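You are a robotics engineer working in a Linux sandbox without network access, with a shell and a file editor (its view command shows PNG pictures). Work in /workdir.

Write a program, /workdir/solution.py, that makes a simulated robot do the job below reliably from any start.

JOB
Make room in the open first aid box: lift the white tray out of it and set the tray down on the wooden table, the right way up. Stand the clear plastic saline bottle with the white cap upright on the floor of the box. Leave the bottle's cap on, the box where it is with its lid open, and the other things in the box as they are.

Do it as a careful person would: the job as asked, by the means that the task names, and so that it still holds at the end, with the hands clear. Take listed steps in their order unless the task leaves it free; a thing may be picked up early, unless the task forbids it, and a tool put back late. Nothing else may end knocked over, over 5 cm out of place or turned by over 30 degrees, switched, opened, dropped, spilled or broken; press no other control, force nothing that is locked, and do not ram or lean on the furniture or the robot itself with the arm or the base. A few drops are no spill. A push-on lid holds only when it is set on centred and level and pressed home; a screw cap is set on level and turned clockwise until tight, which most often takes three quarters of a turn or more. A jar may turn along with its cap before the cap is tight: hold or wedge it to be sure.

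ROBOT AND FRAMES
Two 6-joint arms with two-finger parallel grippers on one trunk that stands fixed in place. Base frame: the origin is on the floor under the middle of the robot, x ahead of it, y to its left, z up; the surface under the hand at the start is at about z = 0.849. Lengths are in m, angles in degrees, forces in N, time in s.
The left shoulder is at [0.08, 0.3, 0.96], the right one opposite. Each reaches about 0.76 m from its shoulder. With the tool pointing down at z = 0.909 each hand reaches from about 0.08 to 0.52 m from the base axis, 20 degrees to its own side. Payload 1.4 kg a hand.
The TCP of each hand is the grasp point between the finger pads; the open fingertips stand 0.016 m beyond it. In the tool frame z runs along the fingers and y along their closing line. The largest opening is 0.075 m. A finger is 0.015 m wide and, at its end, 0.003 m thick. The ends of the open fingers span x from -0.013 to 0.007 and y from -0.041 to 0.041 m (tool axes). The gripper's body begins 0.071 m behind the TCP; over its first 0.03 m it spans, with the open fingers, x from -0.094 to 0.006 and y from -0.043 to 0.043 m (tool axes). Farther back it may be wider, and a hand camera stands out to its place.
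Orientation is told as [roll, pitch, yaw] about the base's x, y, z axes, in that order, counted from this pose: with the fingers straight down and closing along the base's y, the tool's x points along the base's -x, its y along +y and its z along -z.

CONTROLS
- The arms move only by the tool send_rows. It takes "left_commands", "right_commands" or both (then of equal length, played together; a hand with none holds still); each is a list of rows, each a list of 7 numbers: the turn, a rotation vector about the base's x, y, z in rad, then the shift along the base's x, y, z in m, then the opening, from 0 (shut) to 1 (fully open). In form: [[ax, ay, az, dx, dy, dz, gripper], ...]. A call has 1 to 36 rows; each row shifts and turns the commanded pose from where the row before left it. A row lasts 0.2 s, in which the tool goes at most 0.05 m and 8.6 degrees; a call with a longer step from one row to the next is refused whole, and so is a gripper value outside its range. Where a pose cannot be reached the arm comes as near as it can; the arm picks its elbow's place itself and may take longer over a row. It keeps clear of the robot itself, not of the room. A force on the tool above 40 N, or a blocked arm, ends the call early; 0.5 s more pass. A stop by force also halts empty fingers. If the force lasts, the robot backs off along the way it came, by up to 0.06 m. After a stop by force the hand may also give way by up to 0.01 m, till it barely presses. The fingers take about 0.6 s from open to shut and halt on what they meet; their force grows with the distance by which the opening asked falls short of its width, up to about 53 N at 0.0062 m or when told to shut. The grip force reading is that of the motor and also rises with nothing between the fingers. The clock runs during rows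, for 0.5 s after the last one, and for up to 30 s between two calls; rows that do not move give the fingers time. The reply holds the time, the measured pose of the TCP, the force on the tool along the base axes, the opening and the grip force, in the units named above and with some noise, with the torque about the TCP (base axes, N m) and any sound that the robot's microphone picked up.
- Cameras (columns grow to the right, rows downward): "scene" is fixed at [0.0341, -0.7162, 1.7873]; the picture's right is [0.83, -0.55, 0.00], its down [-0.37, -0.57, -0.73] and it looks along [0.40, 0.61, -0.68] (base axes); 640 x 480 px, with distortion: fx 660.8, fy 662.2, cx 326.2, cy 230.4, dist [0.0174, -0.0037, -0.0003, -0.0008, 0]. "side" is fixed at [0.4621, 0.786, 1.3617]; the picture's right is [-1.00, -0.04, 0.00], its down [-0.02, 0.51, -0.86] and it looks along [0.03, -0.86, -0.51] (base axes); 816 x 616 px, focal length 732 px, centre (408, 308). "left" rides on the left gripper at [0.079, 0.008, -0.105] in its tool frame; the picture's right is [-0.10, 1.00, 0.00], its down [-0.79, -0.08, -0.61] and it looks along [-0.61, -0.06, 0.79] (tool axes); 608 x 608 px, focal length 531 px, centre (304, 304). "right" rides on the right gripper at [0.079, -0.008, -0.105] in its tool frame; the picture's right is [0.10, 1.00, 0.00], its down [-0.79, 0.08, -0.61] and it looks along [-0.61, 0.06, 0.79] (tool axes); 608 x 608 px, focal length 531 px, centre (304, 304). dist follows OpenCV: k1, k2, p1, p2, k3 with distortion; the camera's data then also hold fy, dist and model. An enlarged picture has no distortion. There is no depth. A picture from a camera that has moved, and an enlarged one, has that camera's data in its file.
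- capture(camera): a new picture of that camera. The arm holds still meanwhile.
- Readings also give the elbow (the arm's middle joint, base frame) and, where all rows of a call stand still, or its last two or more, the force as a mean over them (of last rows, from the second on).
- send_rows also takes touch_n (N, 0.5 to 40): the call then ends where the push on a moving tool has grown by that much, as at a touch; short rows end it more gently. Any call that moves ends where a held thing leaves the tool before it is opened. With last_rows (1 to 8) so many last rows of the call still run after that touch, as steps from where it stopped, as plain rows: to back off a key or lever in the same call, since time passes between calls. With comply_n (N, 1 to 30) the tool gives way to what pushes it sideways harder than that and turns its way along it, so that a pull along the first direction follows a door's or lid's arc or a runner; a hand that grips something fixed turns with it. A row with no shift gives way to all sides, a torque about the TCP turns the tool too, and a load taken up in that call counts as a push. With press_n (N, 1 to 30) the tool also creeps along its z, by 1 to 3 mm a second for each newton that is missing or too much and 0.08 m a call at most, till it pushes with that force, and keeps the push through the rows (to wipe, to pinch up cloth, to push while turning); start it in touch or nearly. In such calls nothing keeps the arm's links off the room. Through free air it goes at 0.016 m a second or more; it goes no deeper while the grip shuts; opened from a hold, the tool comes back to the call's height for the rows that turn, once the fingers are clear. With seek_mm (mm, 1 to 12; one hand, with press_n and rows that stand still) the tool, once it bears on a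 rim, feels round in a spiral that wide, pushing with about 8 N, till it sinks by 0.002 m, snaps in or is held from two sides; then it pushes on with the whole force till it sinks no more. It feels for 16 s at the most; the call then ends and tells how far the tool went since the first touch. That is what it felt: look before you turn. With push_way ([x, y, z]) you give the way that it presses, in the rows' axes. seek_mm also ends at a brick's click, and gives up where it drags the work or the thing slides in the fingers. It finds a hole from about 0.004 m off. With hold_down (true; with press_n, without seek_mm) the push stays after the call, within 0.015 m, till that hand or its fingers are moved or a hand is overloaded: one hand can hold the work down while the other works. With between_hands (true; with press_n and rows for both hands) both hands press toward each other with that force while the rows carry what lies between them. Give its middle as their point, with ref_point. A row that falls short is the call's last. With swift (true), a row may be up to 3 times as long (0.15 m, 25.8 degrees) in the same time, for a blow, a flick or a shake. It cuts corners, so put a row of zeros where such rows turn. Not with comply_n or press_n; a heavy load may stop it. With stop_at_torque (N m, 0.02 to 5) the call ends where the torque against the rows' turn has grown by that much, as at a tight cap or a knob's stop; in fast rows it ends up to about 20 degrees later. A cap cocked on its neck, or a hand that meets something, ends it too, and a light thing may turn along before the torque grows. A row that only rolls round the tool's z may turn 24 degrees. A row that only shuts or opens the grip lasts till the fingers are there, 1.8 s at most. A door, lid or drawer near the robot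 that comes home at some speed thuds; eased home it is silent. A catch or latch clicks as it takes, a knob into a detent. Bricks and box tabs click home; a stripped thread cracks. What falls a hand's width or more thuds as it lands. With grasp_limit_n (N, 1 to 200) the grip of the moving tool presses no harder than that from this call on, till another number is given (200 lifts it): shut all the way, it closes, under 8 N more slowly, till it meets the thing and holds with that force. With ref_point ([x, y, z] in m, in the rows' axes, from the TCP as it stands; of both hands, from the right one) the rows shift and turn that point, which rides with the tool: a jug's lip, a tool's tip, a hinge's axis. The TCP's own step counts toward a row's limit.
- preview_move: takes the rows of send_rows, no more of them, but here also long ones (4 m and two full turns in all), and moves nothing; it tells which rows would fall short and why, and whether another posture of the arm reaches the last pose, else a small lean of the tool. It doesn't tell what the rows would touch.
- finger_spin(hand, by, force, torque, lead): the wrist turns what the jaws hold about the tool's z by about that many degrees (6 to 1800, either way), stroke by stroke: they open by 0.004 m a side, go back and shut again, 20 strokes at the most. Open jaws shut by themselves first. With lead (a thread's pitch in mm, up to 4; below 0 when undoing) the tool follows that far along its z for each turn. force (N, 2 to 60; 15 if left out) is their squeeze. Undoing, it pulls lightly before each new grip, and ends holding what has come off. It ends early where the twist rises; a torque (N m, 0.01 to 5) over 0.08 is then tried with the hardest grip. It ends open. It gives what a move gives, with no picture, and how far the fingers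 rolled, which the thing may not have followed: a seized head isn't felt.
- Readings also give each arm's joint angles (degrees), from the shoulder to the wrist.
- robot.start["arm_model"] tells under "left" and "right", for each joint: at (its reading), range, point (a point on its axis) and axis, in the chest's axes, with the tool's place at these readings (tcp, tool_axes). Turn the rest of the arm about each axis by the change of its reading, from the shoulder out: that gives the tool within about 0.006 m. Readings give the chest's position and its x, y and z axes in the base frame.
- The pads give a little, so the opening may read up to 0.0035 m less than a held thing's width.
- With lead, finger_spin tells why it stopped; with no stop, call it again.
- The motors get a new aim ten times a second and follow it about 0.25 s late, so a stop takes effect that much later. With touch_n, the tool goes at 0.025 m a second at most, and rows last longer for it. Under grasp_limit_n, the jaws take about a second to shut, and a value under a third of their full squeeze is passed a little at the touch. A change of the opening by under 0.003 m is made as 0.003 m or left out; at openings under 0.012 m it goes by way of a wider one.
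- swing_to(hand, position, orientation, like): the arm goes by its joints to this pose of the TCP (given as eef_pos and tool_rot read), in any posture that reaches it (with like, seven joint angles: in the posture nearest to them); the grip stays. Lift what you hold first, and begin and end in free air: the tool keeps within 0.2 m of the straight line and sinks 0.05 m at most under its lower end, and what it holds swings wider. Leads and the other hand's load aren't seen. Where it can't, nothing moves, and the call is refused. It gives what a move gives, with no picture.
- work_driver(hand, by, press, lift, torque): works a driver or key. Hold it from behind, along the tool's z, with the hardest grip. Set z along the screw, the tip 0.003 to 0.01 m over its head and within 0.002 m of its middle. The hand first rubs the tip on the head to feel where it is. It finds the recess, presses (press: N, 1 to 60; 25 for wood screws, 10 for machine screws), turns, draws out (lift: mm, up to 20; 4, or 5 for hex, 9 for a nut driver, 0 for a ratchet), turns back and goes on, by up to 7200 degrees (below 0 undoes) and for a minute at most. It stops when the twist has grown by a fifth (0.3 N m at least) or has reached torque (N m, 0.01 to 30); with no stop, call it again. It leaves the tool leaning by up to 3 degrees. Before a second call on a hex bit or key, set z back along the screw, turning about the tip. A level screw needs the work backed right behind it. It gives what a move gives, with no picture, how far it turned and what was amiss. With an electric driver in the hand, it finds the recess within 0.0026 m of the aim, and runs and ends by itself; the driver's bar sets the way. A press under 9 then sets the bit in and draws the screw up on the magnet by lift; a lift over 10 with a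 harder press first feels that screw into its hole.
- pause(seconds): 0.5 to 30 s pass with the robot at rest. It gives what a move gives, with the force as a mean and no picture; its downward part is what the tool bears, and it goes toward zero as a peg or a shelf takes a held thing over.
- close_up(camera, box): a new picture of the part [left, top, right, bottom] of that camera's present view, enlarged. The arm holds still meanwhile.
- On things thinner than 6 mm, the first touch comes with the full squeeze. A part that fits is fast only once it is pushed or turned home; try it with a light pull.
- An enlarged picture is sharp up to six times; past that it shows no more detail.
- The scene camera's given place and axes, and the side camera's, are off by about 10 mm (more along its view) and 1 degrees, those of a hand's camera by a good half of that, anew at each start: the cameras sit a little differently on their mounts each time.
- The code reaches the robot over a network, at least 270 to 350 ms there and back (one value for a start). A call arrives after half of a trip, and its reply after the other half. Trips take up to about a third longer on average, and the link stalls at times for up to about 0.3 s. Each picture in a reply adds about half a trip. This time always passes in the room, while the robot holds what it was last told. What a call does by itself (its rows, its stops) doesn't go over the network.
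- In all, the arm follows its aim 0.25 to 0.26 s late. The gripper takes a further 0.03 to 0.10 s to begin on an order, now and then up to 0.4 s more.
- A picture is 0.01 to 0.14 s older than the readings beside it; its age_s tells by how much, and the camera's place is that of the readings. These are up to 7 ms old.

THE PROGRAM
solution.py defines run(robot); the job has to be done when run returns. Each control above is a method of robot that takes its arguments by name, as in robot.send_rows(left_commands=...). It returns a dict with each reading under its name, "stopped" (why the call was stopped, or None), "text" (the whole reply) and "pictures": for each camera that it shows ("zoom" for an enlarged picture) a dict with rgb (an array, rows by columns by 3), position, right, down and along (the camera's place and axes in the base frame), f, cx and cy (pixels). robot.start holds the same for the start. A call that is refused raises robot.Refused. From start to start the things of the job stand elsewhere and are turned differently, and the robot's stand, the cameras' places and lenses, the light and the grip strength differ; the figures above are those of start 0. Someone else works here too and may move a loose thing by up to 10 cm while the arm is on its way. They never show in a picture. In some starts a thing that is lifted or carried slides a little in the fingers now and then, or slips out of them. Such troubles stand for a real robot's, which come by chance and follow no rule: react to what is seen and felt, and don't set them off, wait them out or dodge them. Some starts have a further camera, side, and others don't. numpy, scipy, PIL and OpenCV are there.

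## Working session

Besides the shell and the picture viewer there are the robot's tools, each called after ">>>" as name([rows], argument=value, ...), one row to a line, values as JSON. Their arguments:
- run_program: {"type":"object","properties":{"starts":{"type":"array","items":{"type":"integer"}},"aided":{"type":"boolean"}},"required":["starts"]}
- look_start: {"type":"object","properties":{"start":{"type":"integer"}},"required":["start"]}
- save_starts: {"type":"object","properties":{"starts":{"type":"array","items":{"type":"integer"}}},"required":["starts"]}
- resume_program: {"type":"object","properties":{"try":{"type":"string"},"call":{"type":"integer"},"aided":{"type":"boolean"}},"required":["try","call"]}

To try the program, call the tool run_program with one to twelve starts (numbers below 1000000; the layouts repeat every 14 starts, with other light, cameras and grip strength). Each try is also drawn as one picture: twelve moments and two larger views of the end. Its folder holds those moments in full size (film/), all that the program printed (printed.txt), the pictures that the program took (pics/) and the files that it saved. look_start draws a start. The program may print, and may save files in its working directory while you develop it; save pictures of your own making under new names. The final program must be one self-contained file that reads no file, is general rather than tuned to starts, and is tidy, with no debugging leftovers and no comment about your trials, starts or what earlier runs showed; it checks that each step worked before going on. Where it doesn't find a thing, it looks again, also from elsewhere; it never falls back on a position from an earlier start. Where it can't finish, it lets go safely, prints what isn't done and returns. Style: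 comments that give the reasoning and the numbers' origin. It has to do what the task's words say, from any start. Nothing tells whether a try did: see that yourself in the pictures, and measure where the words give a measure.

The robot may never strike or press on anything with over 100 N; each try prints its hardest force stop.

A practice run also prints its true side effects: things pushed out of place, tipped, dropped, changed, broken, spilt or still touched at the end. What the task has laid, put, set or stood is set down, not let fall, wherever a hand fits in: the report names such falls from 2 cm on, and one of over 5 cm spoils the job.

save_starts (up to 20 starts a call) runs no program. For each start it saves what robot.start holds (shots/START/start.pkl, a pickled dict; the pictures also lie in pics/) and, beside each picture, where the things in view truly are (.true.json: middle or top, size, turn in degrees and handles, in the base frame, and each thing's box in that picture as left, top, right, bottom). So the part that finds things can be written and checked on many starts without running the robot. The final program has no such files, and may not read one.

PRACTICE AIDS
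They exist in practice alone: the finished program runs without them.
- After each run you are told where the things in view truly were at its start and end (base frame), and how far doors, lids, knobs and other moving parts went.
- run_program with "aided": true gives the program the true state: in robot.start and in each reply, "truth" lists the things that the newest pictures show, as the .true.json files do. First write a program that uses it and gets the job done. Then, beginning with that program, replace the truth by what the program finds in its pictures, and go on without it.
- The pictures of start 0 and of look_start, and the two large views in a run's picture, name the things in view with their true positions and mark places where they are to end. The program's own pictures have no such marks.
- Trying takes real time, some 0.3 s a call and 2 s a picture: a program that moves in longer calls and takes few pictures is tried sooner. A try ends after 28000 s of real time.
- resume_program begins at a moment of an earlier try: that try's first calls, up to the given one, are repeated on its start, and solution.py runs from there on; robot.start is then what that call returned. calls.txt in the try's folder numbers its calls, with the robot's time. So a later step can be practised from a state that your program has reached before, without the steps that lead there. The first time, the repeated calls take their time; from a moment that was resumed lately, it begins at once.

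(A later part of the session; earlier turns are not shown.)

```bash
cd /workdir/dev && cat src/60_space.py src/70_body.py
```

```text
# ----------------------------------------------------------------------------
# Where there is room, and ways for the arms through it.
# ----------------------------------------------------------------------------

class Trouble(Exception):
    """A step did not work out; the message says how."""


def tints(colours):
    """Brightness, yellowness and redness as logarithms: shade changes the first only."""
    red, green, blue = np.log(colours).T
    return np.c_[np.log(colours.mean(1)), (red + green) / 2 - blue, red - green]


class Surface:
    """The cells of a level surface that have been seen bare."""

    def __init__(self, low, high, z, cell):
        self.low, self.cell = np.array(low), cell
        grid = np.meshgrid(*(np.arange(a, b, cell) for a, b in zip(low, high)), z, indexing="ij")
        self.points = np.stack(grid, -1).reshape(-1, 3)
        self.bare = np.zeros(grid[0].shape[:2], bool)
        self.mark()

    def patches(self, cells):
        """The cells as a map, without specks and hairlines."""
        return ndimage.binary_opening(cells.reshape(self.bare.shape), np.ones((3, 3)))

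    def mark(self, bare=False, covered=False):
        self.bare = (self.bare | bare) & np.logical_not(covered)
        bare = np.pad(self.bare, 1)
        depth = ndimage.distance_transform_edt(bare) - ndimage.distance_transform_edt(~bare)
        self.room = (depth[1:-1, 1:-1] - 0.5) * self.cell

    def room_at(self, points):
        """Distance to the nearest cell that isn't known to be bare."""
        cells = (points[..., :2] - self.low) / self.cell
        return ndimage.map_coordinates(self.room, np.moveaxis(cells, -1, 0), order=1,
                                       mode="nearest")


class Space:
    MARGIN = 0.025   # kept clear on the way: the arm strays up to a centimetre from its aim
    CLUTTER = 0.035  # height granted to whatever lies where the table wasn't seen bare
    LOW, HIGH = (0.22, -0.56), (0.86, 0.56)  # the part of the room that the work needs

    def __init__(self, world):
        self.world = world
        self.table = Surface(self.LOW, self.HIGH, 0, 5 * MM)
        self.floor = Surface((-0.064, -0.118), (0.064, 0.118), BOX_FLOOR, 2 * MM)
        self.wood = {}  # what each fixed camera saw as wood last time

    def map_table(self, picture, camera):
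        """Mark the table's cells that show wood."""
        local = carry(inv(camera) @ self.world.frame("table"), self.table.points)
        # The table's front edge is wood too, and seems to lie beyond the top. Unlike the
        # top, it doesn't also show behind a point 3 cm lower.
        layers = [local, local - 0.03 * UP @ camera[:3, :3]]
        shown = np.all([picture.contains(picture.project(points)) for points in layers], axis=0)
        top, below = (tints(picture.colours(points)) for points in layers)
        yellow = shown & (top[:, 1] > 0.25)  # wood has about 0.5, white and grey things 0
        if yellow.sum() < 200:
            return
        usual = np.median(top[yellow], axis=0)
        wood = np.all([(tint[:, 0] > usual[0] - 1.1) & (tint[:, 1] > 0.55 * usual[1])
                       & (np.abs(tint[:, 2] - usual[2]) < 0.14) for tint in (top, below)], axis=0)
        covered = False
        if picture.camera in self.wood:
            gone = self.wood[picture.camera] & (top[:, 1] < 0.3 * usual[1])
            gone[gone] = self.world.in_sight(picture, carry(camera, local[gone]))
            covered = self.table.patches(gone)
        if picture.camera not in HANDS:
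            self.wood[picture.camera] = wood & shown
        self.table.mark(self.table.patches(wood & shown), covered)

    def map_under(self, name):
        """What stands on the table stands on a bare part, and counts by its own shape."""
        if self.world.parent(name) == "table":
            local = carry(inv(self.world.frame(name)) @ self.world.frame("table"),
                          self.table.points + 0.02 * UP)
            self.table.mark((SHAPES[name].distance(local) < 0.015).reshape(self.table.bare.shape))

    def map_floor(self, picture):
        """Mark the cells of the box's floor that show white."""
        box = inv(self.world.frame(f"{picture.camera} camera")) @ self.world.frame("box")
        white = np.median(tints(picture.colours(carry(box, Box.LEDGE[:, :3]))), axis=0)
        local = carry(box, self.floor.points)
        tint = tints(picture.colours(local)) - white
        bare = (picture.contains(picture.project(local)) & (ring_width(self.floor.points) < 0.062)
                & (tint[:, 0] > -0.7) & (norm(tint[:, 1:], axis=1) < 0.12))
        self.floor.mark(self.floor.patches(bare))

    def distance(self, points, but=()):
        """From the table, what lies on it, and the known things except those named."""
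        local = carry(inv(self.world.frame("table")), points)
        distances = [local[..., 2], self.HIGH[1] + self.MARGIN - np.abs(points[..., 1]),
                     np.hypot(np.maximum(self.table.room_at(local), 0),
                              np.maximum(local[..., 2] - self.CLUTTER, 0))]
        return np.minimum(np.min(distances, axis=0), self.things_distance(points, but))

    def things_distance(self, points, but=()):
        distances = [np.ones(points.shape[:-1])]
        for name in set(self.world.things()) - set(but):
            local = carry(inv(self.world.frame(name)), points)
            distances.append(SHAPES[name].distance(local))
            if name == "box":
                distances.append(Box.fittings_distance(local))
        return np.min(distances, axis=0)

    def bulk(self, hand, joints, gap=None, but=()):
        """Balls that cover an arm, and its load unless that is named in but."""
        world, arm, load = self.world, self.world.arms[hand], self.world.load(hand)
        balls = arm.balls(joints, arm.read_gap(world.reading) if gap is None else gap)
        if load is None:
            return balls
        if load in but:  # where there is room for it, there is for the fingertips
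            return balls[norm(balls[:, :3] - arm.tool(joints)[:3, 3], axis=1) > 0.025]
        return np.vstack([balls, carry_balls(arm.tool(joints) @ world.grip(load), LOAD_BALLS[load])])

    def clearance(self, hand, path, gap=None, but=()):
        """The least room round an arm and its load over some postures.

        The things named in but count neither as obstacles nor as a load.
        """
        world, load = self.world, self.world.load(hand)
        balls = np.vstack([self.bulk(hand, joints, gap, but) for joints in path])
        other = world.arm_balls(other_hand(hand))
        distances = np.minimum(self.distance(balls[:, :3], (*but, load)),
                               (cdist(balls[:, :3], other[:, :3]) - other[:, 3]).min(1))
        return np.min(distances - balls[:, 3])

    def way_up(self, hand, joints, height):
        """Postures a centimetre apart, straight up from this one, leaning where reach demands."""
        arm, path = self.world.arms[hand], [joints]
        axis = np.cross(arm.tool(joints)[:3, 3] - arm.base, UP)
        steps = [np.r_[np.radians(lean) * axis / norm(axis), 0.01 * UP] for lean in (0, 2, 4, 6)]
        for _ in range(round(height / 0.01)):
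            higher = [arm.joints(stepped(arm.tool(path[-1]), step), -2) for step in steps]
            path += [joints for joints in higher if joints is not None][:1]
        return path

    def route(self, hand, goal):
        """Postures to pass on the way to a goal: directly, or round what stands between."""
        arm, start, goal = self.world.arms[hand], tuple(self.world.joints(hand)), tuple(goal)

        @cache
        def room(a, b):
            steps = int(np.abs(np.subtract(a, b)).max() / 2.5) + 2
            return self.clearance(hand, np.linspace(a, b, steps))

        def exits(end):
            # Shoulder back and elbow in; the wrist undoes that, so a load stays level.
            vias = [np.clip(np.add(end, (swing, lift, bend, -lift - bend, 0, 0)), *arm.limits.T)
                    for swing, lift, bend in product((0, -9, 9), (0, -10, -22, -38, -55),
                                                     (-12, 0, 12, 28, 45)) if lift + bend < 10]
            return [end, *map(tuple, vias + self.way_up(hand, np.array(end), 0.12)[4::4])]

        routes = [(start, a, b, goal) for a, b in product(exits(start), exits(goal))]
        routes.sort(key=lambda route: norm(np.diff(route, axis=0), axis=1).sum() + len(set(route)))
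        for margin, route in product((self.MARGIN, 0.6 * self.MARGIN), routes):
            # Near an end that is itself tight, it is enough not to get any tighter.
            first, last = (min(margin, room(end, end) - 2 * MM) for end in (start, goal))
            middle = min(first if route[1] is start else margin, last if route[2] is goal else margin)
            if (room(*route[:2]) >= first and room(*route[2:]) >= last
                    and room(*route[1:3]) >= max(middle, 0.7 * margin)):
                return np.array(route)
        raise Trouble(f"the {hand} arm has no free way")

    def viewpoint(self, hand, target, distance, eye=UP):
        """A posture whose camera sees the target, as nearly as it can from that side."""
        arm = self.world.arms[hand]
        mount = inv(self.world.frame(f"{hand} camera")) @ self.world.frame(hand)
        # The fingers fill the picture's lower half, so the target goes 13 degrees higher.
        mount = pose(turn("x", -13)) @ mount
        postures = []
        for slope, bearing, roll in product(range(0, 61, 6), range(-90, 91, 15),
                                            range(-90, 91, 15)):
            axes = turn("z", bearing) @ turn("y", -slope) @ TOOL_DOWN @ turn("z", 90 + roll)
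            joints = arm.joints(pose(axes, target - distance * axes[:, 2]) @ mount, spare=3)
            if joints is not None:
                awkward = norm(joints[4:] - (90, 0)) / 600
                postures.append((norm(axes[:, 2] + eye / norm(eye)) + awkward, joints))
        for _, joints in sorted(postures, key=lambda posture: posture[0]):
            if self.clearance(hand, [joints]) > self.MARGIN + 0.01:
                return joints
        return None


# ----------------------------------------------------------------------------
# Moving and taking pictures.
# ----------------------------------------------------------------------------

class Body:
    PARK = np.array([0.0, -50, 120, 55, 90, 0])  # folded back, high and off the table
    # From the readings: the degrees by which each joint trails its aim because of friction,
    # the degrees by which it yields to a newton metre, and the things' weights in N.
    FRICTION = np.array([0.15, 0.6, 0.5, 0.4, 0.2, 0.2])
    YIELD = np.array([0.7, 0.7, 0.9, 5, 5, 5])
    WEIGHT = {None: 0, "tray": 0.4, "bottle": 1.8}
    TRIM = np.repeat([0.05, 0.015], 3)  # at most, in rad and m: a blocked arm must not push on
    # Squeezes in N. The firm one is over ten times the bottle's weight, and far from the 53 N
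    # at hand. The light one bears the bottle too, but lets it turn between the pads.
    FIRM, LIGHT = 22, 6

    def __init__(self, robot, world, space):
        self.robot, self.world, self.space = robot, world, space
        # Rows count from the commanded pose, so that is kept here.
        self.command = {hand: arm.tool(arm.read_joints(robot.start))
                        for hand, arm in world.arms.items()}
        # The command leads the joints for friction and for the weight borne. What the tool
        # still misses by is learnt as a trim.
        self.drag, self.trim = ({hand: np.zeros(6) for hand in HANDS} for _ in range(2))
        self.borne = {hand: 0 for hand in HANDS}
        self.gap = {hand: FULL_GAP for hand in HANDS}
        self.squeeze = {hand: self.FIRM for hand in HANDS}
        self.fixed_cameras = sorted(set(robot.start["pictures"]) - set(HANDS))

    def command_for(self, hand, joints):
        """The pose to command so that the joints come to read these angles."""
        arm = self.world.arms[hand]
        lead = self.drag[hand] - self.YIELD * self.borne[hand] * arm.levers(joints)
        return stepped(arm.tool(joints + lead), self.trim[hand])

    def play(self, hand, commands, **options):
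        """Send one row for each commanded pose."""
        for first in range(0, len(commands), 36):
            poses = [self.command[hand], *commands[first:first + 36]]
            rows = [[*step_between(a, b).tolist(), float(self.gap[hand] / FULL_GAP)]
                    for a, b in zip(poses, poses[1:])]
            try:
                reply = self.robot.send_rows(**{f"{hand}_commands": rows}, **options)
            except self.robot.Refused as refusal:
                raise Trouble(f"a move was refused: {refusal}") from refusal
            self.world.follow(reply)
            self.command[hand] = poses[-1]
            if reply["stopped"] or "out of reach" in reply["text"]:
                # The robot then counts on from where the arm has got to.
                self.trim[hand] = np.zeros(6)
                self.command[hand] = self.command_for(hand, self.world.arms[hand].read_joints(reply))
                raise Trouble(reply["stopped"] or f"the {hand} arm fell short")

    def trace(self, hand, postures, pace, touching=False):
        """Pass through true postures, easing in and out, at about pace metres a row.

        With touching, the load is expected to come to rest on something on the way.
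        """
        arm, errors = self.world.arms[hand], self.world.joint_errors(hand)
        path = np.vstack([np.linspace(a, b, int(np.abs(a - b).max()) + 2)
                          for a, b in zip(postures, postures[1:])])
        poses = [arm.tool(joints) for joints in path]
        steps = np.array([step_between(a, b) for a, b in zip(poses, poses[1:])])
        # A row may go 0.05 m or 0.15 rad, so a radian counts as a third of a metre.
        run = np.r_[0, np.cumsum(np.maximum(norm(steps[:, :3], axis=1) / 3,
                                            norm(steps[:, 3:], axis=1)) + 1e-9)]
        times = np.linspace(0, 1, int(run[-1] / pace) + 3)
        eased = run[-1] * times ** 2 * (3 - 2 * times)
        path = np.stack([np.interp(eased, run, angles) for angles in path.T], 1) - errors
        weight, commands = 0 if touching else self.WEIGHT[self.world.load(hand)], []
        for before, joints in zip(path, path[1:]):
            self.drag[hand] = np.clip(self.drag[hand] + 0.7 * (joints - before),
                                      -self.FRICTION, self.FRICTION)
            self.borne[hand] += np.clip(weight - self.borne[hand], -0.3, 0.3)
            commands.append(self.command_for(hand, joints))
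        self.play(hand, commands + commands[-1:])
        miss = step_between(self.world.frame(hand), poses[-1])
        if norm(miss[3:]) > 0.03:  # friction and a load account for a centimetre or so
            raise Trouble(f"something is in the {hand} hand's way")
        if not touching:  # part of a miss is chance, so only part of it is learnt
            self.trim[hand] = np.clip(self.trim[hand] + 0.7 * miss, -self.TRIM, self.TRIM)

    def straight(self, hand, tool, pace, touching=False):
        """Take the tool toward a true pose in a straight line. Returns the step that is left."""
        start = self.world.frame(hand)
        step = step_between(start, tool)
        self.trace(hand, [self.posture(hand, stepped(start, step * part))
                          for part in np.linspace(0, 1, 9)], pace, touching)
        return step_between(self.world.frame(hand), tool)

    def posture(self, hand, tool):
        joints = self.world.arms[hand].joints(tool, spare=-3)
        if joints is None:
            raise Trouble(f"the {hand} arm can't reach")
        return joints

    def move(self, hand, tool, within=0.015, pace=0.008):
        """A straight move, repeated till friction leaves the tool within that distance."""
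        trim, rest = self.trim[hand], step_between(self.world.frame(hand), tool)
        for _ in range(4):
            if norm(rest[3:]) + 0.1 * norm(rest[:3]) < within:  # a load is about 0.1 m long
                return
            asked, rest = rest[3:], self.straight(hand, tool, pace)
            if norm(asked - rest[3:]) < 0.4 * (norm(asked) - 0.012):  # it has hardly moved
                self.trim[hand] = trim
                raise Trouble(f"something is in the {hand} hand's way")

    def travel(self, hand, joints):
        self.trace(hand, self.space.route(hand, joints), 0.016 if self.world.load(hand) else 0.028)

    def is_parked(self, hand):
        return norm(self.world.joints(hand) - self.PARK) < 8

    def park(self, hand):
        if not self.is_parked(hand):
            self.travel(hand, self.PARK)

    def park_free_hands(self):
        for hand in HANDS:
            if not self.world.load(hand):
                self.park(hand)

    def rise(self, hand):
        """Go straight up till the hand is higher than the bottle, wherever that stands."""
        path = self.space.way_up(hand, self.world.joints(hand), 0.2)
        lowest = [np.min(balls[:, 2] - balls[:, 3])
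                  for balls in (self.space.bulk(hand, joints) for joints in path)]
        enough = self.world.frame("table")[2, 3] + BOTTLE_HEIGHT + self.space.MARGIN
        last = np.argmax(np.minimum(lowest, enough))
        if last:
            self.trace(hand, path[:last + 1], 0.012)

    def fingers(self, hand, gap, squeeze=None):
        """Open or shut the fingers, and wait for them. The squeeze stays unless one is given."""
        self.gap[hand], self.squeeze[hand] = min(gap, FULL_GAP), squeeze or self.squeeze[hand]
        self.play(hand, [self.command[hand]] * 4, grasp_limit_n=self.squeeze[hand])

    def picture(self, camera, middle=None, radius=None):
        """A camera's picture; a fixed one's is enlarged round a ball, if that is given."""
        if radius and camera not in HANDS:
            lens = self.robot.start["pictures"][camera]
            *across, depth = carry(inv(self.world.frame(f"{camera} camera")), middle)
            scale, size = lens["f"] / depth, np.array(np.shape(lens["rgb"])[1::-1])
            # Threefold at most: beyond that, rounded white edges blur over too many pixels.
            half = size / 2 * np.clip(2 * scale * radius / size[1], 1 / 3, 1)
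            centre = np.clip(scale * np.array(across) + (lens["cx"], lens["cy"]), half, size - half)
            if half[0] < 0.45 * size[0]:
                box = np.r_[centre - half, centre + half].astype(int).tolist()
                reply = self.robot.close_up(camera=camera, box=box)
                return Picture(camera, reply["pictures"]["zoom"])
        return Picture(camera, self.robot.capture(camera=camera)["pictures"][camera])
```

```bash
cd /workdir/dev && cat src/80_eyes.py src/85_plans.py; cat devlog.py
```

```text
# ----------------------------------------------------------------------------
# Looking for things and for room.
# ----------------------------------------------------------------------------

def tipped(tilts, step):
    """Turns that tip a thing by each of the tilts, every way, about step degrees apart."""
    for tilt in tilts:
        ways = int(1 + 360 / step * np.sin(np.radians(tilt)))
        for way in np.linspace(0, 360, ways, endpoint=False):
            yield turn("z", way) @ turn("y", tilt) @ turn("z", -way)


def bottle_attitudes(tilts, floor):
    """The bottle with its foot's edge on a floor, and its middle over the origin."""
    return [pose(axes, (*-(axes @ Bottle.MIDDLE)[:2], floor + BOTTLE_RADIUS * norm(axes[:2, 2])))
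            for axes in tipped(tilts, 7)]


def tray_attitudes(yaw):
    """The tray fallen on the box: the steeper it lies, the farther it has dipped in."""
    return [pose(axes @ turn("z", yaw + off), UP * (BOX_RIM - 0.05 * norm(axes[:2, 2])))
            for axes in tipped(range(0, 51, 10), 14) for off in range(-24, 25, 8)]


class Eyes:
    def __init__(self, world, space, body):
        self.world, self.space, self.body = world, space, body
        self.calibrated = set()  # the hands whose camera has had a good sight of the box
        self.fallen = set()      # the things that have left the fingers, and may lie any way

    def picture_of(self, camera, name):
        """A new picture of a known thing; the box, if in view, steadies a hand's camera."""
        picture = self.body.picture(camera, self.world.middle(name), SHAPES[name].SIZE + 0.03)
        if camera in HANDS:
            self.steady(picture)
        return picture

    def look(self, camera, name):
        picture = self.picture_of(camera, name)
        seen = self.world.sight(picture, name)
        if camera in HANDS and not seen:  # from near, rounded edges blur over too many pixels
            return self.world.sight(picture.halved(), name)
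        return seen

    def steady(self, picture):
        """Learn where a hand's camera is from the box. Seen flat, its rings run together."""
        world = self.world
        return ("box" in world.things()
                and (world.frame(f"{picture.camera} camera")[2, 3]
                     > world.frame("box")[2, 3] + BOX_RIM + 0.06)
                and world.sight(picture, "box", stray=0))

    def confirm(self, name):
        """True if a fixed camera sees the thing, False if one should, else None."""
        sights = [self.look(camera, name) for camera in self.body.fixed_cameras]
        return max((sight for sight in sights if sight is not None), default=None)

    def view_with(self, hand, target, distance, eye):
        """A picture of a place from a free hand, or None if it can't be had."""
        if self.world.load(hand):
            return None
        if not self.world.load(other_hand(hand)):
            self.body.park(other_hand(hand))
        joints = self.space.viewpoint(hand, target, distance, eye)
        if joints is None:
            return None
        self.body.travel(hand, joints)
        if self.body.gap[hand] < FULL_GAP:  # open fingers leave the picture's middle free
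            self.body.fingers(hand, FULL_GAP)
        return self.body.picture(hand)

    def calibrate(self, hand):
        """Show an arm much of the box first: an unsure camera could mistake a corner of it."""
        for distance in (0.3, 0.38):
            if hand not in self.calibrated and "box" in self.world.things():
                target = carry(self.world.frame("box"), (0, 0.03 * self.world.arms[hand].side, 0.1))
                picture = self.view_with(hand, target, distance, (-1, 0, 3))
                if picture and self.steady(picture):
                    self.calibrated.add(hand)

    def view(self, target, distance=0.33, eye=UP):
        """A picture of a place from the nearer hand that can take it, or None."""
        for hand in sorted(HANDS, key=lambda hand: norm(self.world.arms[hand].base - target)):
            self.calibrate(hand)
            picture = self.view_with(hand, target, distance, eye)
            if picture:
                self.steady(picture)
                return picture
        return None

    def locate(self, name):
        """Bring a thing's pose up to date, from as many views as it takes."""
        world = self.world
        if name in world.things() and (self.confirm(name) or self.inspect(name)):
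            return
        for camera in [] if name in self.fallen else self.body.fixed_cameras:
            world.forget(name)
            if self.search(name, camera) and self.confirm(name):
                return
        world.forget(name)
        spots = [(0.5, y) for y in (-0.15, 0.1, 0.35, -0.4)]
        for spot in [world.lost_at[name], *spots] if name in world.lost_at else spots:
            if self.search_closely(name, np.array(spot)) and self.inspect(name):
                return
            world.forget(name)
        raise Trouble(f"the {name} is nowhere to be seen")

    def inspect(self, name):
        """A close look at a known thing with a hand's camera."""
        picture = self.view(self.world.middle(name), 0.28, (-1, 0, 2))
        return picture and self.world.sight(picture, name)

    def guesses(self, picture, name, low, high, any_way):
        """Where a picture suggests that a thing is, between two corners on the table."""
        world, guesses = self.world, []
        middle = np.r_[np.add(low, high) / 2, TABLE_Z + 0.05]
        # The search's steps of 5 mm must come to no more than a few pixels.
        while picture.focal[0] / norm(world.frame(f"{picture.camera} camera")[:3, 3] - middle) > 1100:
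            picture = picture.halved()

        def scan(parent, attitudes, *region):
            frames = world.guesses(picture, name, attitudes, *region)
            guesses.extend((picture, parent, frame) for frame in frames)

        # The box's lid opens away from the robot.
        yaws = {"box": range(-60, 61, 6), "tray": range(0, 360, 8), "bottle": [0]}[name]
        scan("table", [pose(turn("z", yaw)) for yaw in yaws], low, high)
        if any_way and name != "box":
            box = world.frame("box")
            inside = (np.maximum(low, box[:2, 3] - (0.06, 0.1)),
                      np.minimum(high, box[:2, 3] + (0.06, 0.1)), 0.06)
            if name == "tray":
                scan("askew", tray_attitudes(heading(box[:, 0])), *inside)
            else:
                scan("table", bottle_attitudes([90], 0), low, high)
                scan("box", bottle_attitudes([0], BOX_FLOOR), *inside)
                scan("askew", bottle_attitudes(range(8, 65, 8), BOX_FLOOR), *inside)
        return guesses

    def seats(self, picture):
        """Guesses for the tray on the box's ledge."""
        return [(picture, "box", self.world.frame("box") @ pose(turn("z", yaw), (0, y, BOX_LEDGE)))
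                for yaw in (0, 180) for y in np.linspace(-1, 1, 11) * TRAY_SEAT * MM]

    def search(self, name, camera):
        """Find a thing that stands as it should, with one fixed camera."""
        if name == "tray":
            picture = self.picture_of(camera, "box")
            if self.world.adopt(name, self.seats(picture), [picture], least=0):
                return True
        picture = self.body.picture(camera)
        guesses = self.guesses(picture, name, self.space.LOW, self.space.HIGH, any_way=False)
        return self.world.adopt(name, guesses, [picture], least=0)

    def search_closely(self, name, spot):
        """Find a thing that may lie any way, round a spot. So many poses take several views."""
        target = np.r_[spot, TABLE_Z + 0.05]
        pictures = [self.view(target, 0.38, (-1, 0, 3)),
                    *(self.body.picture(camera, target, 0.2) for camera in self.body.fixed_cameras)]
        pictures, guesses = [picture for picture in pictures if picture], []
        for picture in pictures:
            guesses += self.guesses(picture, name, spot - 0.2, spot + 0.2, any_way=True)
        if name == "tray":
            guesses += self.seats(pictures[0])
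        return self.world.adopt(name, guesses, pictures, least=0.12)

    def see_load(self, hand, name, pressed=0):
        """See how a thing sits in the fingers. False if it seems not to be there.

        It may have turned toward hanging, or by as many degrees as it has been pressed round.
        """
        world = self.world
        pictures = [self.picture_of(camera, name) for camera in (hand, *self.body.fixed_cameras)]
        pictures[0] = pictures[0].halved()  # this near, a millimetre is up to nine pixels
        twin = world.twin()
        weights = twin.weigh_all(pictures, name, stray=1)
        if min(weights) < 0 or sum(weights) < 0.1:
            grip = world.grip(name)
            down, middle = -world.frame(hand)[2, :3], carry(grip, SHAPES[name].MIDDLE)
            swing = pressed or heading((middle[::2] @ down[::2], np.cross(middle, down)[1]))
            frames = [shifted(world.frame(hand) @ pivoted(grip, degrees), -slide * UP)
                      for degrees in np.linspace(0, swing, int(abs(swing) / 8) + 1)
                      for slide in (2 * MM, 10 * MM)]
            if world.adopt(name, list(product(pictures, [hand], frames)), pictures,
                           least=max(1.2 * sum(weights), 0) + 0.03):
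                return True
        if sum(weights) >= 0:
            world.become(twin)
        return sum(weights) >= 0

    def survey_table(self):
        """Look down on the table round the box. The views overlap, as each has a spot of glare."""
        world, views = self.world, []
        for x, y in ((0.07, 0.26), (-0.03, 0.2), (-0.12, 0.24), (-0.15, 0), (-0.07, -0.2),
                     (-0.07, -0.33)):
            picture = self.view(carry(world.frame("box"), (x, y, 0)), 0.36)
            if picture:
                views.append((picture,
                              inv(world.frame("box")) @ world.frame(f"{picture.camera} camera")))
        # Later sights still shift the whole estimate, so the views are tied to the box.
        for picture, camera in views:
            self.space.map_table(picture, world.frame("box") @ camera)
        self.body.park_free_hands()
        self.glance_at_table()

    def glance_at_table(self):
        for camera in self.body.fixed_cameras:
            self.space.map_table(self.body.picture(camera), self.world.frame(f"{camera} camera"))

    def survey_floor(self):
        """Look down into both ends of the box."""
        self.space.floor.mark(covered=True)
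        for y in (0.075, -0.075):
            picture = self.view(carry(self.world.frame("box"), (0, y, 0)))
            if picture:
                self.space.map_floor(picture)
        self.body.park_free_hands()


# ----------------------------------------------------------------------------
# Choosing grips and places.
# ----------------------------------------------------------------------------

# A pose in a parent's frame, the height from which to come straight down on it, and the
# fingers' lean once the load stands level there, if it may land tilted.
Place = namedtuple("Place", "parent frame hover lean", defaults=[None])
Plan = namedtuple("Plan", "name hand grip place")

HOVER = 0.06  # lifts the tray clear of the rim, and a load clear of the clutter


def is_lying(name, frame):
    return name == "bottle" and tilt_of(frame) > 10


def by_the_body(name, grip):
    return name == "bottle" and inv(grip)[2, 3] < 0.1


def landing(name, goal, grip, tilt):
    """The tool's pose when its load rests on a place, tipped forward on the edge of its foot."""
    closing = grip[1, :3]
    edge = np.sign(tilt) * {"tray": 0.07, "bottle": 0.022}[name] * np.cross(closing, UP)
    return goal @ hinge(closing, edge, tilt) @ inv(grip)


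class Planner:
    def __init__(self, world, space):
        self.world, self.space = world, space

    def opening(self, name, grip):
        """The fingers' gap for going round a thing."""
        if name == "tray":
            return 0.028  # its narrow compartment is 35 mm wide
        width = 2 * (BOTTLE_RADIUS if by_the_body(name, grip) else CAP_RADIUS)
        # A fallen bottle tends to roll till it touches something, which leaves little room.
        return width + (0.011 if is_lying(name, self.world.frame(name)) else 0.024)

    def holds(self, hand, name):
        """Ways to hold a thing: the tool's yaw, lean and place on it, and how poor each is."""
        frame = self.world.frame(name)
        if name == "tray":
            # Pinched in the middle of its straight wall, the tray has no wish to turn between
            # the pads. The cross divider takes less reach. The tips stay 4 mm off the floor.
            pinches = (0, WALL_Y), (-12, WALL_Y), (-30, DIVIDER_Y), (-42, DIVIDER_Y)
            for (x, y), lean in product(pinches, range(0, 69, 4)):
                for yaw, way in ((0, 1), (180, -1)):
                    yield yaw, lean, (x * way * MM, y, 23.5 * MM), abs(lean - 25) - 2 * x
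            return

        def cap(lean):  # the pad's reach down the cap changes with the lean
            return UP * np.interp(lean, (-90, 30, 60), (0.138, 0.133, 0.129))

        if not is_lying(name, frame):  # only the cap stands out of the box
            toward = heading(frame[:3, :3].T @ (frame[:3, 3] - self.world.arms[hand].base))
            for off, lean in product(range(-40, 41, 20), range(25, 76, 5)):
                yield toward + off, lean, cap(lean), lean
            return
        for roll, way, lean in product(range(-40, 41, 10), (0, 180), range(-140, 141, 10)):
            yaw = heading(frame[2]) + way + roll
            if -90 <= lean <= 120:  # beyond, the fingers or the camera would touch the body
                yield yaw, lean, cap(lean), abs(roll)
            if -140 <= lean <= -50 or 50 <= lean <= 140:
                for z in (0.06, 0.03):
                    yield yaw, lean, UP * z, abs(roll) + 100

    def grips(self, hand, name):
        """The grips with which the hand can come down on a thing, each with how awkward it is."""
        frame = self.world.frame(name)
        for yaw, lean, at, poor in self.holds(hand, name):
            tool = frame @ pose(tool_axes(yaw, lean), at)
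            if is_lying(name, frame):  # if the fingers don't close level, the lower one needs room
                tool = tool @ pose(at=-0.018 * abs(tool[2, 1]) * UP)
            grip = inv(tool) @ frame
            if self.can_descend(hand, name, grip, tool, HOVER):
                wrist = self.world.arms[hand].joints(tool)[4:]
                yield poor + norm(wrist - (90, 0)) / 3, hand, grip

    def can_descend(self, hand, name, grip, tool, hover):
        """Whether the tool can come straight down on a pose, with reach and room to spare."""
        arm = self.world.arms[hand]
        care = 0.5 if self.world.load(hand) else 1  # a grip turns out a little unlike its plan
        path = [arm.joints(shifted(tool, UP * z), 2 * care) for z in np.linspace(hover, 0, 5)]
        steeper = arm.joints(shifted(tool, UP * hover) @ pose(turn("y", 3 * care)))
        if any(joints is None for joints in (steeper, *path)):
            return False
        # The balls stand 2 mm proud of the fingertips, which has to do for a fallen bottle.
        margin = 0 if is_lying(name, self.world.frame(name)) else 5 * MM * care
        # The top is reached at speed, so it needs more room.
        return all(self.space.clearance(hand, part, self.opening(name, grip), but=[name]) > least
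                   for part, least in ((path[:1], 3 * margin), (path[1:], margin)))

    def first_served(self, hand, name, grip, places, may_pivot=True):
        """The first of the places on which the hand can set a thing that it holds so.

        On the table, the thing may land on an edge and be turned level between the pads.
        """
        held = lean_of(grip)
        for place in places:
            if is_lying(name, place.frame) != by_the_body(name, grip):
                continue
            goal, yaws, leans = self.world.frame(place.parent) @ place.frame, [0], [held]
            if name == "bottle":  # it is round, so the hand may come from where it likes
                natural = (heading(goal[:3, 3] - self.world.arms[hand].base)
                           - heading((goal @ inv(grip))[:3, 1]) + 90)
                yaws = [natural + yaw for yaw in sorted(range(-180, 180, 20), key=abs)]
            stands_free = place.parent == "table" and not is_lying(name, place.frame)
            if may_pivot and stands_free:
                leans += sorted(range(20, 49, 7), key=lambda lean: abs(lean - held))
            for lean, yaw in product(leans, yaws):
                about = pose(turn("z", yaw))
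                first = landing(name, goal @ about, grip, held - lean)
                last = goal @ about @ inv(pivoted(grip, lean - held))
                if (self.can_descend(hand, name, grip, first, place.hover)
                        and self.can_descend(hand, name, grip, last, 0.03)):
                    return Place(place.parent, place.frame @ about, place.hover,
                                 lean if stands_free else None)
        return None

    def plan(self, name, places):
        """A hand and a grip that serve both the thing and the best place they can, or None."""
        frame = self.world.frame(name)
        options = sorted((option for hand in HANDS for option in self.grips(hand, name)),
                         key=lambda option: option[0])
        good = [option for option in options if option[0] < options[0][0] + 45]
        # A good grip counts for more than a good place.
        for some, may_pivot in ((good, tilt_of(frame) > 10), (options, False), (good, True)):
            for place, (_, hand, grip) in product(places, some):
                if self.first_served(hand, name, grip, [place], may_pivot):
                    return Plan(name, hand, grip, place)
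        return None

    def table_room(self, name):
        """For each cell of the table, the distance to the nearest thing but this one."""
        surface = self.space.table
        points = carry(self.world.frame("table"), surface.points)
        return np.min([surface.room.ravel(),  # the box is widest at its rim
                       *(self.space.things_distance(points + UP * z, [name]) for z in (0.02, 0.11))],
                      axis=0)

    def is_free(self, name, place):
        """Whether a place on the table is still bare."""
        under = SHAPES[name].distance(carry(inv(place.frame), self.space.table.points + 0.02 * UP))
        return self.table_room(name)[under < MM].min() > 5 * MM

    def table_places(self, name, near, spare=0.01, reserved=None):
        """Places with that much bare table all round, the roomiest and nearest first."""
        surface, room = self.space.table, self.table_room(name)
        if reserved:
            room = np.minimum(room, Tray.distance(carry(inv(reserved.frame), surface.points)) / 2)
        room = room.reshape(surface.room.shape).astype(np.float32)
        points = carry(self.world.frame("table"), surface.points).reshape(*room.shape, 3)
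        reach = np.min([norm(points - arm.base, axis=2) for arm in self.world.arms.values()], 0)
        ticks = np.arange(-20, 21) * surface.cell
        patch = np.stack(np.meshgrid(ticks, ticks, 0.02, indexing="ij"), -1)[:, :, 0]
        sample, ranked = (np.indices(room.shape) % 5 == 0).all(0), []
        ways = [(yaw, pose()) for yaw in range(-180, 180, 10)]
        if name == "bottle":  # upright, or else laid with its cap toward the robot
            laid = pose(turn("y", -90), (BOTTLE_HEIGHT / 2, 0, BOTTLE_RADIUS))
            ways = [(0, pose()), *((yaw, laid) for yaw in range(-60, 61, 30))]
        for yaw, attitude in ways:
            attitude = pose(turn("z", yaw)) @ attitude
            footprint = SHAPES[name].distance(carry(inv(attitude), patch)) < MM
            around = cv2.erode(room, footprint.astype(np.uint8))
            # A millimetre of room is worth 3 cm of way or 20 degrees of turning.
            merit = np.minimum(around, 0.028) - norm(points - near, axis=2) / 30 - abs(yaw) / 20 * MM
            peaks = merit == ndimage.maximum_filter(merit, 3)
            for cell in np.flatnonzero((peaks | sample) & (around > spare) & (reach < 0.68)):
                hover = HOVER if around.flat[cell] > self.space.MARGIN else BOTTLE_HEIGHT + 0.015
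                ranked.append((merit.flat[cell],
                               Place("table", shifted(attitude, surface.points[cell]), hover)))
        return [place for _, place in sorted(ranked, key=lambda entry: -entry[0])]

    def floor_places(self):
        """Places for the bottle on the box's bare floor, the roomiest first."""
        floor = self.space.floor
        room = ndimage.gaussian_filter(floor.room, 2).ravel()
        return [Place("box", pose(at=floor.points[cell]), BOX_RIM + 0.022)
                for cell in np.argsort(-room)[:40:4] if floor.room.flat[cell] > BOTTLE_RADIUS]

    def place_without_bottle(self):
        """Where the tray could go if the bottle were not in the way, or None."""
        world = self.world
        link = world.links.pop("bottle")
        plan = self.plan("tray", self.table_places("tray", world.frame("tray")[:3, 3]))
        world.links["bottle"] = link
        return plan and plan.place




# ---- development logging (not part of the final program)
import pickle, time, traceback, sys, zlib
np.set_printoptions(precision=1, suppress=True, linewidth=200)
_LOG = open('log.txt', 'w'); _N = [0]; _JOB = []; _TRUTH = {}
def _log(*a):
    print(*a, file=_LOG, flush=True)
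def _f6(s): return np.r_[np.degrees(s[:3]), s[3:] * 1e3]
class _Robot:
    def __init__(s, robot):
        s.r = robot; s.start = robot.start; s.Refused = robot.Refused
        if NOSIDE: s.start = dict(s.start, pictures={k: v for k, v in s.start['pictures'].items() if k != 'side'})
        s.save('start', {}, s.start)
    def save(s, name, kw, r):
        pickle.dump((name, kw, r), open(f'c{_N[0]:03d}.pkl', 'wb')); _N[0] += 1
    def __getattr__(s, name):
        def f(**kw):
            r = getattr(s.r, name)(**kw); s.save(name, kw, r)
            who = '<'.join(fr.name for fr in traceback.extract_stack()[::-1][1:6] if fr.name not in ('play', '_trace', 'trace', '<listcomp>', '_picture', 'picture'))
            o = f'[{_N[0]-1}] {name} {who} '
            if name == 'send_rows':
                h = 'left' if 'left_commands' in kw else 'right'
                o += f"{h} n={len(kw[h+'_commands'])} t={r['time']} F={r[h+'_wrist_force']} gap={r[h+'_finger_gap']} gf={r[h+'_gripper_force']} " + (f"STOP {r['stopped']}" if r['stopped'] else '')
                o += ' '.join(l for l in r['text'].split('\n') if 'out of' in l or 'hear' in l or 'short' in l)
            else: o += str(kw.get('camera', ''))
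            _log(o); return r
        return f
def _wrap(cls, name):
    def deco(f):
        old = getattr(cls, name)
        def g(*a, **k): return f(old, *a, **k)
        g.__code__ = g.__code__.replace(co_name='play'); setattr(cls, name, g)
    return deco
@_wrap(Body, 'trace')
def _trace(old, s, hand, postures, pace, *aa, **k):
    r = old(s, hand, postures, pace, *aa, **k); a = s.world.arms[hand]
    _log('     miss', _f6(step_between(a.tool(postures[-1]), s.world.frame(hand))), 'q', s.world.joints(hand).round(), 'trim', _f6(s.trim[hand]), 'at', s.world.frame(hand)[:3, 3] * 1e3)
    return r
@_wrap(Body, 'picture')
def _picture(old, s, *a, **k):
    p = old(s, *a, **k); p.n = _N[0] - 1; return p
@_wrap(Picture, 'halved')
def _halved(old, s):
    p = old(s); p.n = getattr(s, 'n', None); return p
_FIT = [None]; _Q = []; _S = []
@_wrap(World, 'fit')
def _fit(old, s, *a, **k):
    _FIT[0] = old(s, *a, **k); _Q.append(_FIT[0][0] if _FIT[0] else 0); return _FIT[0]
def _snap(s): return dict(slots=dict(s.slots), links=dict(s.links), state=s.state.copy(), covariance=s.covariance.copy(), reading={k: v for k, v in s.reading.items() if k != 'pictures'})
@_wrap(World, 'weigh')
def _sight(old, s, picture, name, *a, **k):
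    _FIT[0] = None; t = time.process_time(); b = _snap(s); cam = picture.camera + ' camera'; A = inv(s.frame(cam)) @ s.frame(name); W = s.frame(name)
    r = old(s, picture, name, *a, **k); B = inv(s.frame(cam)) @ s.frame(name); T = s.frame(name)
    if not r: return r
    _S.append((getattr(picture, 'n', None), picture.camera, name, r > 0, b, _snap(s), _FIT[0] and _FIT[0][0]))
    _log(f'   sight#{len(_S)-1} {picture.camera} {name}@{s.links[name][0]} {r:+.2f} q={_FIT[0][0] if _FIT[0] else -1:.2f} rel', _f6(untwist(inv(A) @ B)), 'now', T[:3, 3] * 1e3, f'yaw {heading(T[:,0]):.1f} tilt {tilt_of(T):.1f}' + (f' tcp {inv(s.grip(name))[:3,3]*1e3} lean {lean_of(s.grip(name)):.0f}' if s.parent(name) in HANDS else ''))
    return r
@_wrap(World, 'adopt')
def _adopt(old, s, name, guesses, pictures, *a, **k):
    t = time.process_time(); del _Q[:]; _log('   adopt...'); r = old(s, name, guesses, pictures, *a, **k); _log(f'   adopt {[p.camera for p in pictures]} {name} {r}', [round(float(q), 2) for q in sorted(_Q)[::-1][:6]], f'{time.process_time()-t:.1f}s', r and (s.parent(name), s.frame(name)[:3, 3] * 1e3, round(tilt_of(s.frame(name))))); return r
@_wrap(Planner, 'plan')
def _plan(old, s, name, places, *a, **k):
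    t = time.process_time(); r = old(s, name, places, *a, **k)
    _log(f'PLAN {name} places={len(places)}', r and (r.hand, round(lean_of(r.grip)), inv(r.grip)[:3, 3] * 1e3, r.place.parent, r.place.frame[:3, 3] * 1e3, round(heading(r.place.frame[:, 0])), round(r.place.hover, 3)), f'{time.process_time()-t:.1f}s', 'errors', s.world.joint_errors('left'), s.world.joint_errors('right'))
    pickle.dump((s.space.table.bare, s.space.floor.bare, _snap(s.world), r and (r.hand, r.grip, tuple(r.place))), open(f'plan{_N[0]:03d}_{name}.pkl', 'wb'))
    return r
@_wrap(Space, 'route')
def _route(old, s, hand, goal):
    t = time.process_time(); r = old(s, hand, goal); _log('   route', (r[1] - r[0])[1:3], (r[2] - r[3])[1:3], f'{time.process_time()-t:.1f}s'); return r
@_wrap(Job, 'pick')
def _pick(old, s):
    old(s)
    # practice only: let the load go once, to exercise the recovery
    if s.plan.name in INJECT:
        INJECT.remove(s.plan.name); h = s.plan.hand; rng = np.random.default_rng(int(s.world.reading['time'] * 10)); b = s.body
        a = rng.uniform(0, 6.28); v = np.r_[np.cos(a), np.sin(a), 0.3] * rng.uniform(0.002, 0.008)
        if s.plan.name == 'bottle':
            a = rng.uniform(-1.9, 1.9); H = hinge((-np.sin(a), np.cos(a), 0), b.command[h][:3, 3], 4)
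            b.play(h, [shifted(np.linalg.matrix_power(H, k) @ b.command[h], -UP * 0.01 * k) for k in range(1, 5)]); v = 0 * v
        b.gap[h] = s.world.arms[h].read_gap(s.world.reading) + 0.014
        with suppress(Trouble): b.play(h, [shifted(b.command[h], v * k) for k in range(1, 5)])
        with suppress(Trouble): b.fingers(h, 0)
        print('injected drop of', s.plan.name)
_print = print
def print(*a, **k):
    _print(*a, **k)
    if 'file' not in k: _print('PRINT', *a, file=_LOG, flush=True)
_run = run
def run(robot):
    t = time.time()
    try: _run(_Robot(robot))
    except Exception: print(traceback.format_exc()[-900:])
    pickle.dump(_S, open('sights.pkl', 'wb'))
    print(f'calls {_N[0]} real {time.time()-t:.0f}s cpu {time.process_time():.0f}s')
```

```bash
cd /workdir/runs && for r in 013_start*; do echo "== $r"; cat $r/printed.txt | cut -c1-150; done; grep -n "PLAN\|PRINT" 013_start50/log.txt | cut -c1-200;  grep -n "PLAN\|PRINT" 013_start46/log.txt | cut -c1-200; ls 013_start50 | head -30
```

```text
== 013_start37
touch 0.006 6.9 [ 2.9 -0.7  1.4] 0.5
touch 0.006 5.1 [ 2.5 -0.9 -1.3] 0.9
Done: the tray is on the table and the bottle stands in the box.
calls 140 real 443s cpu 65s
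== 013_start38
touch 0.006 4.6 [-0.5  2.3  3.2] 2.6
touch 0.006 3.5 [ 2.  -0.5 -2.6] 0.5
touch 0.01 7.6 [ 3.2 -1.  -0.9] 1.0
Done: the tray is on the table and the bottle stands in the box.
calls 141 real 419s cpu 52s
== 013_start44
touch 0.006 11.5 [ 0.5 -0.8  6.1] 0.6
touch 0.006 5.4 [-1.4  0.7 -0.7] 0.1
Done: the tray is on the table and the bottle stands in the box.
calls 143 real 450s cpu 66s
== 013_start46
touch 0.006 5.1 [-0.3 -0.4 -0.8] 0.4
touch 0.006 6.6 [0.6 1.  1.1] 0.5
touch 0.006 4.5 [-0.1 -4.1 -1.4] 1.0
Done: the tray is on the table and the bottle stands in the box.
calls 198 real 602s cpu 94s
== 013_start47
touch 0.006 5.5 [ 1.8 -0.8 -0.1] 0.3
touch 0.006 4.5 [ 3.2 -5.3 -1.5] 1.0
Done: the tray is on the table and the bottle stands in the box.
calls 136 real 442s cpu 62s
== 013_start48
touch 0.006 5.8 [4.2 1.  0.2] 0.9
touch 0.006 4.0 [ 1.4 -1.6 -1.5] 0.4
touch 0.01 9.3 [ 3.8 -3.7 -1.1] 1.1
Done: the tray is on the table and the bottle stands in the box.
calls 148 real 439s cpu 60s
== 013_start49
touch 0.006 5.9 [1.8 1.2 0.5] 0.8
touch 0.006 4.7 [ 5.9 -5.8 -1.3] 1.4
Done: the tray is on the table and the bottle stands in the box.
calls 139 real 419s cpu 58s
== 013_start50
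Trouble: the place for the tray is taken.
touch 0.006 7.0 [1.5 2.6 1.5] 0.7
touch 0.006 3.6 [ 2.6 -2.8 -1.8] 0.6
touch 0.01 8.6 [ 2.8 -2.5 -1.1] 0.5
Done: the tray is on the table and the bottle stands in the box.
calls 163 real 491s cpu 73s
== 013_start51
touch 0.006 4.8 [ 0.7  1.  -0.2] 0.5
touch 0.006 3.6 [ 0.1  0.6 -1.9] 0.3
touch 0.01 8.6 [ 3.1 -2.4 -1.4] 1.1
Done: the tray is on the table and the bottle stands in the box.
calls 146 real 423s cpu 56s
== 013_start52
touch 0.006 6.7 [2.9 2.  1.6] 0.9
touch 0.006 5.1 [ 1.5 -3.9 -0.6] 1.2
Done: the tray is on the table and the bottle stands in the box.
calls 143 real 417s cpu 60s
== 013_start53
touch 0.006 6.0 [4.8 2.2 0.7] 1.1
touch 0.006 4.3 [ 3.4 -5.4 -2.1] 1.1
Done: the tray is on the table and the bottle stands in the box.
calls 138 real 431s cpu 64s
== 013_start54
touch 0.006 6.2 [1.7 0.7 0.4] 0.5
touch 0.006 4.7 [ 1.8  1.7 -1.8] 0.3
Done: the tray is on the table and the bottle stands in the box.
calls 133 real 411s cpu 55s
88:PLAN tray places=244 ('left', 36, array([-12. , -62.4,  23.5]), 'table', array([420., -75.,   0.]), -10, 0.06) 0.3s errors [-0.  -0.2 -0.1  0.4  0.9  0.5] [ 0.1  0.1 -0.   1.3 -0.6 -3. ]
137:PRINT Trouble: the place for the tray is taken.
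218:PRINT touch 0.006 7.0 [1.5 2.6 1.5] 0.7
253:PLAN bottle places=10 ('left', 60, array([ -0.,   0., 129.]), 'box', array([-6., 74.,  3.]), 0, 0.145) 0.4s errors [ 0.8  0.1  0.3 -0.5  2.6  2.1] [ 0.   0.5  0.   0.7 -0.4 -3.1]
339:PRINT touch 0.006 3.6 [ 2.6 -2.8 -1.8] 0.6
350:PRINT touch 0.01 8.6 [ 2.8 -2.5 -1.1] 0.5
369:PRINT Done: the tray is on the table and the bottle stands in the box.
370:PRINT calls 163 real 491s cpu 73s
82:PLAN tray places=63 None 3.2s errors [-0.1  0.2  0.2  1.  -0.2  1.8] [-0.2  0.4  0.1  0.2 -0.2 -0.6]
83:PLAN tray places=137 None 6.5s errors [-0.1  0.2  0.2  1.  -0.2  1.8] [-0.2  0.4  0.1  0.2 -0.2 -0.6]
84:PLAN tray places=1262 ('left', 48, array([  0. , -62.4,  23.5]), 'table', array([ 545., -125.,    0.]), -50, 0.06) 1.0s errors [-0.1  0.2  0.2  1.  -0.2  1.8] [-0.2  0.4  0.1  0.2 -0.2 -0.6]
85:PLAN bottle places=249 ('right', 30, array([  0.,   0., 133.]), 'table', array([405.,  10.,   0.]), 0, 0.06) 0.2s errors [-0.1  0.2  0.2  1.  -0.2  1.8] [-0.2  0.4  0.1  0.2 -0.2 -0.6]
148:PRINT touch 0.006 5.1 [-0.3 -0.4 -0.8] 0.4
200:PLAN tray places=1254 ('left', 36, array([-30. , -26.2,  23.5]), 'table', array([ 485., -100.,    0.]), -20, 0.06) 8.8s errors [-0.1  0.   0.1  1.5 -0.2  1.7] [-0.2  0.4  0.2  0.6 -0.6 -0.9]
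272:PRINT touch 0.006 6.6 [0.6 1.  1.1] 0.5
309:PLAN bottle places=10 ('left', 45, array([  0.,  -0., 131.]), 'box', array([-6., 72.,  3.]), 0, 0.145) 0.3s errors [-1.2  0.6 -0.4  2.3 -0.6  0.7] [ 0.1  0.1  0.   1.  -0.4 -0.6]
396:PRINT touch 0.006 4.5 [-0.1 -4.1 -1.4] 1.0
415:PRINT Done: the tray is on the table and the bottle stands in the box.
416:PRINT calls 198 real 602s cpu 94s
c000.pkl
c001.pkl
c002.pkl
c003.pkl
c004.pkl
c005.pkl
c006.pkl
c007.pkl
c008.pkl
c009.pkl
c010.pkl
c011.pkl
c012.pkl
c013.pkl
c014.pkl
c015.pkl
c016.pkl
c017.pkl
c018.pkl
c019.pkl
c020.pkl
c021.pkl
c022.pkl
c023.pkl
c024.pkl
c025.pkl
c026.pkl
c027.pkl
c028.pkl
c029.pkl
```

```bash
cd /workdir/dev && cat pm.py; cat ed.py; ls
```

```text
# pm.py run... : draw the plan maps
from sv import *
def job_at(d,f):
    st=pickle.load(open(d+'/c000.pkl','rb'))[2]
    class R: start=st
    j=Job(R); tb,fb,snap,plan=pickle.load(open(f,'rb')); w=j.world
    w.slots=dict(snap['slots']); w.links=dict(snap['links']); w.state=snap['state'].copy(); w.covariance=snap['covariance'].copy(); w.reading=snap['reading']
    j.space.table.mark(tb); j.space.floor.mark(fb); return j,plan
def draw(j,plan,name='tray'):
    s=j.space.table; P=carry(j.world.frame('table'),s.points); im=np.zeros((*s.bare.shape,3),np.uint8); im[s.bare]=(200,160,90)
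    for n in j.world.things():
        for z in (0.02,0.11): im[(SHAPES[n].distance(carry(inv(j.world.frame(n)),P+UP*z))<0).reshape(s.bare.shape)]=(255,255,255) if n!='tray' else (150,150,255)
    if plan: im[(SHAPES[name].distance(carry(inv(j.world.frame(plan[2][0])@plan[2][1]),P+UP*0.02))<0).reshape(s.bare.shape)]=(0,255,0)
    return cv2.resize(im[::-1,::-1],None,fx=3,fy=3,interpolation=cv2.INTER_NEAREST)
if __name__=='__main__':
    ims=[]
    for r in sys.argv[1:]:
        d=glob.glob(f'/workdir/runs/{r}')[0]; f=sorted(glob.glob(d+'/plan*tray.pkl'))[0]; j,plan=job_at(d,f); im=draw(j,plan); cv2.putText(im,r,(5,20),0,.6,(0,255,0),2); ims.append(im)
    mont(ims,2,'a')
def sub(f,a,b,n=1):
    import glob
    f=glob.glob(f'/workdir/dev/src/{f}*.py')[0] if isinstance(f,int) else f
    s=open(f).read(); assert a in s,(f,a); open(f,'w').write(s.replace(a,b) if n==0 else s.replace(a,b,n))
def between(n,a,b,new):
    import glob
    f=glob.glob(f'/workdir/dev/src/{n}*.py')[0] if isinstance(n,int) else n; s=open(f).read(); i=s.index(a); j=s.index(b,i) if b else len(s); open(f,'w').write(s[:i]+new+s[j:])
_all.py
ba.py
base.py
bot.py
bundle.py
devlog.py
ds.py
e1.py
e2.py
ed.py
f1.py
fing.py
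fr.pkl
fr.py
fr2.py
fr3.py
k0.py
k1.py
lib.py
m1.py
m2.py
m3.py
m4.py
m5.py
mk.sh
mv.py
p1.py
pm.py
rf.py
rfb.py
src
src_v1
src_v2
src_v3
st.py
sv.py
sv2.py
t1.py
t10.py
t11.py
t12.py
t2.py
t3.py
t4.py
t5.py
t6.py
t7.py
t7b.py
t7c.py
t8.py
t9.py
util.py
vf.py
```

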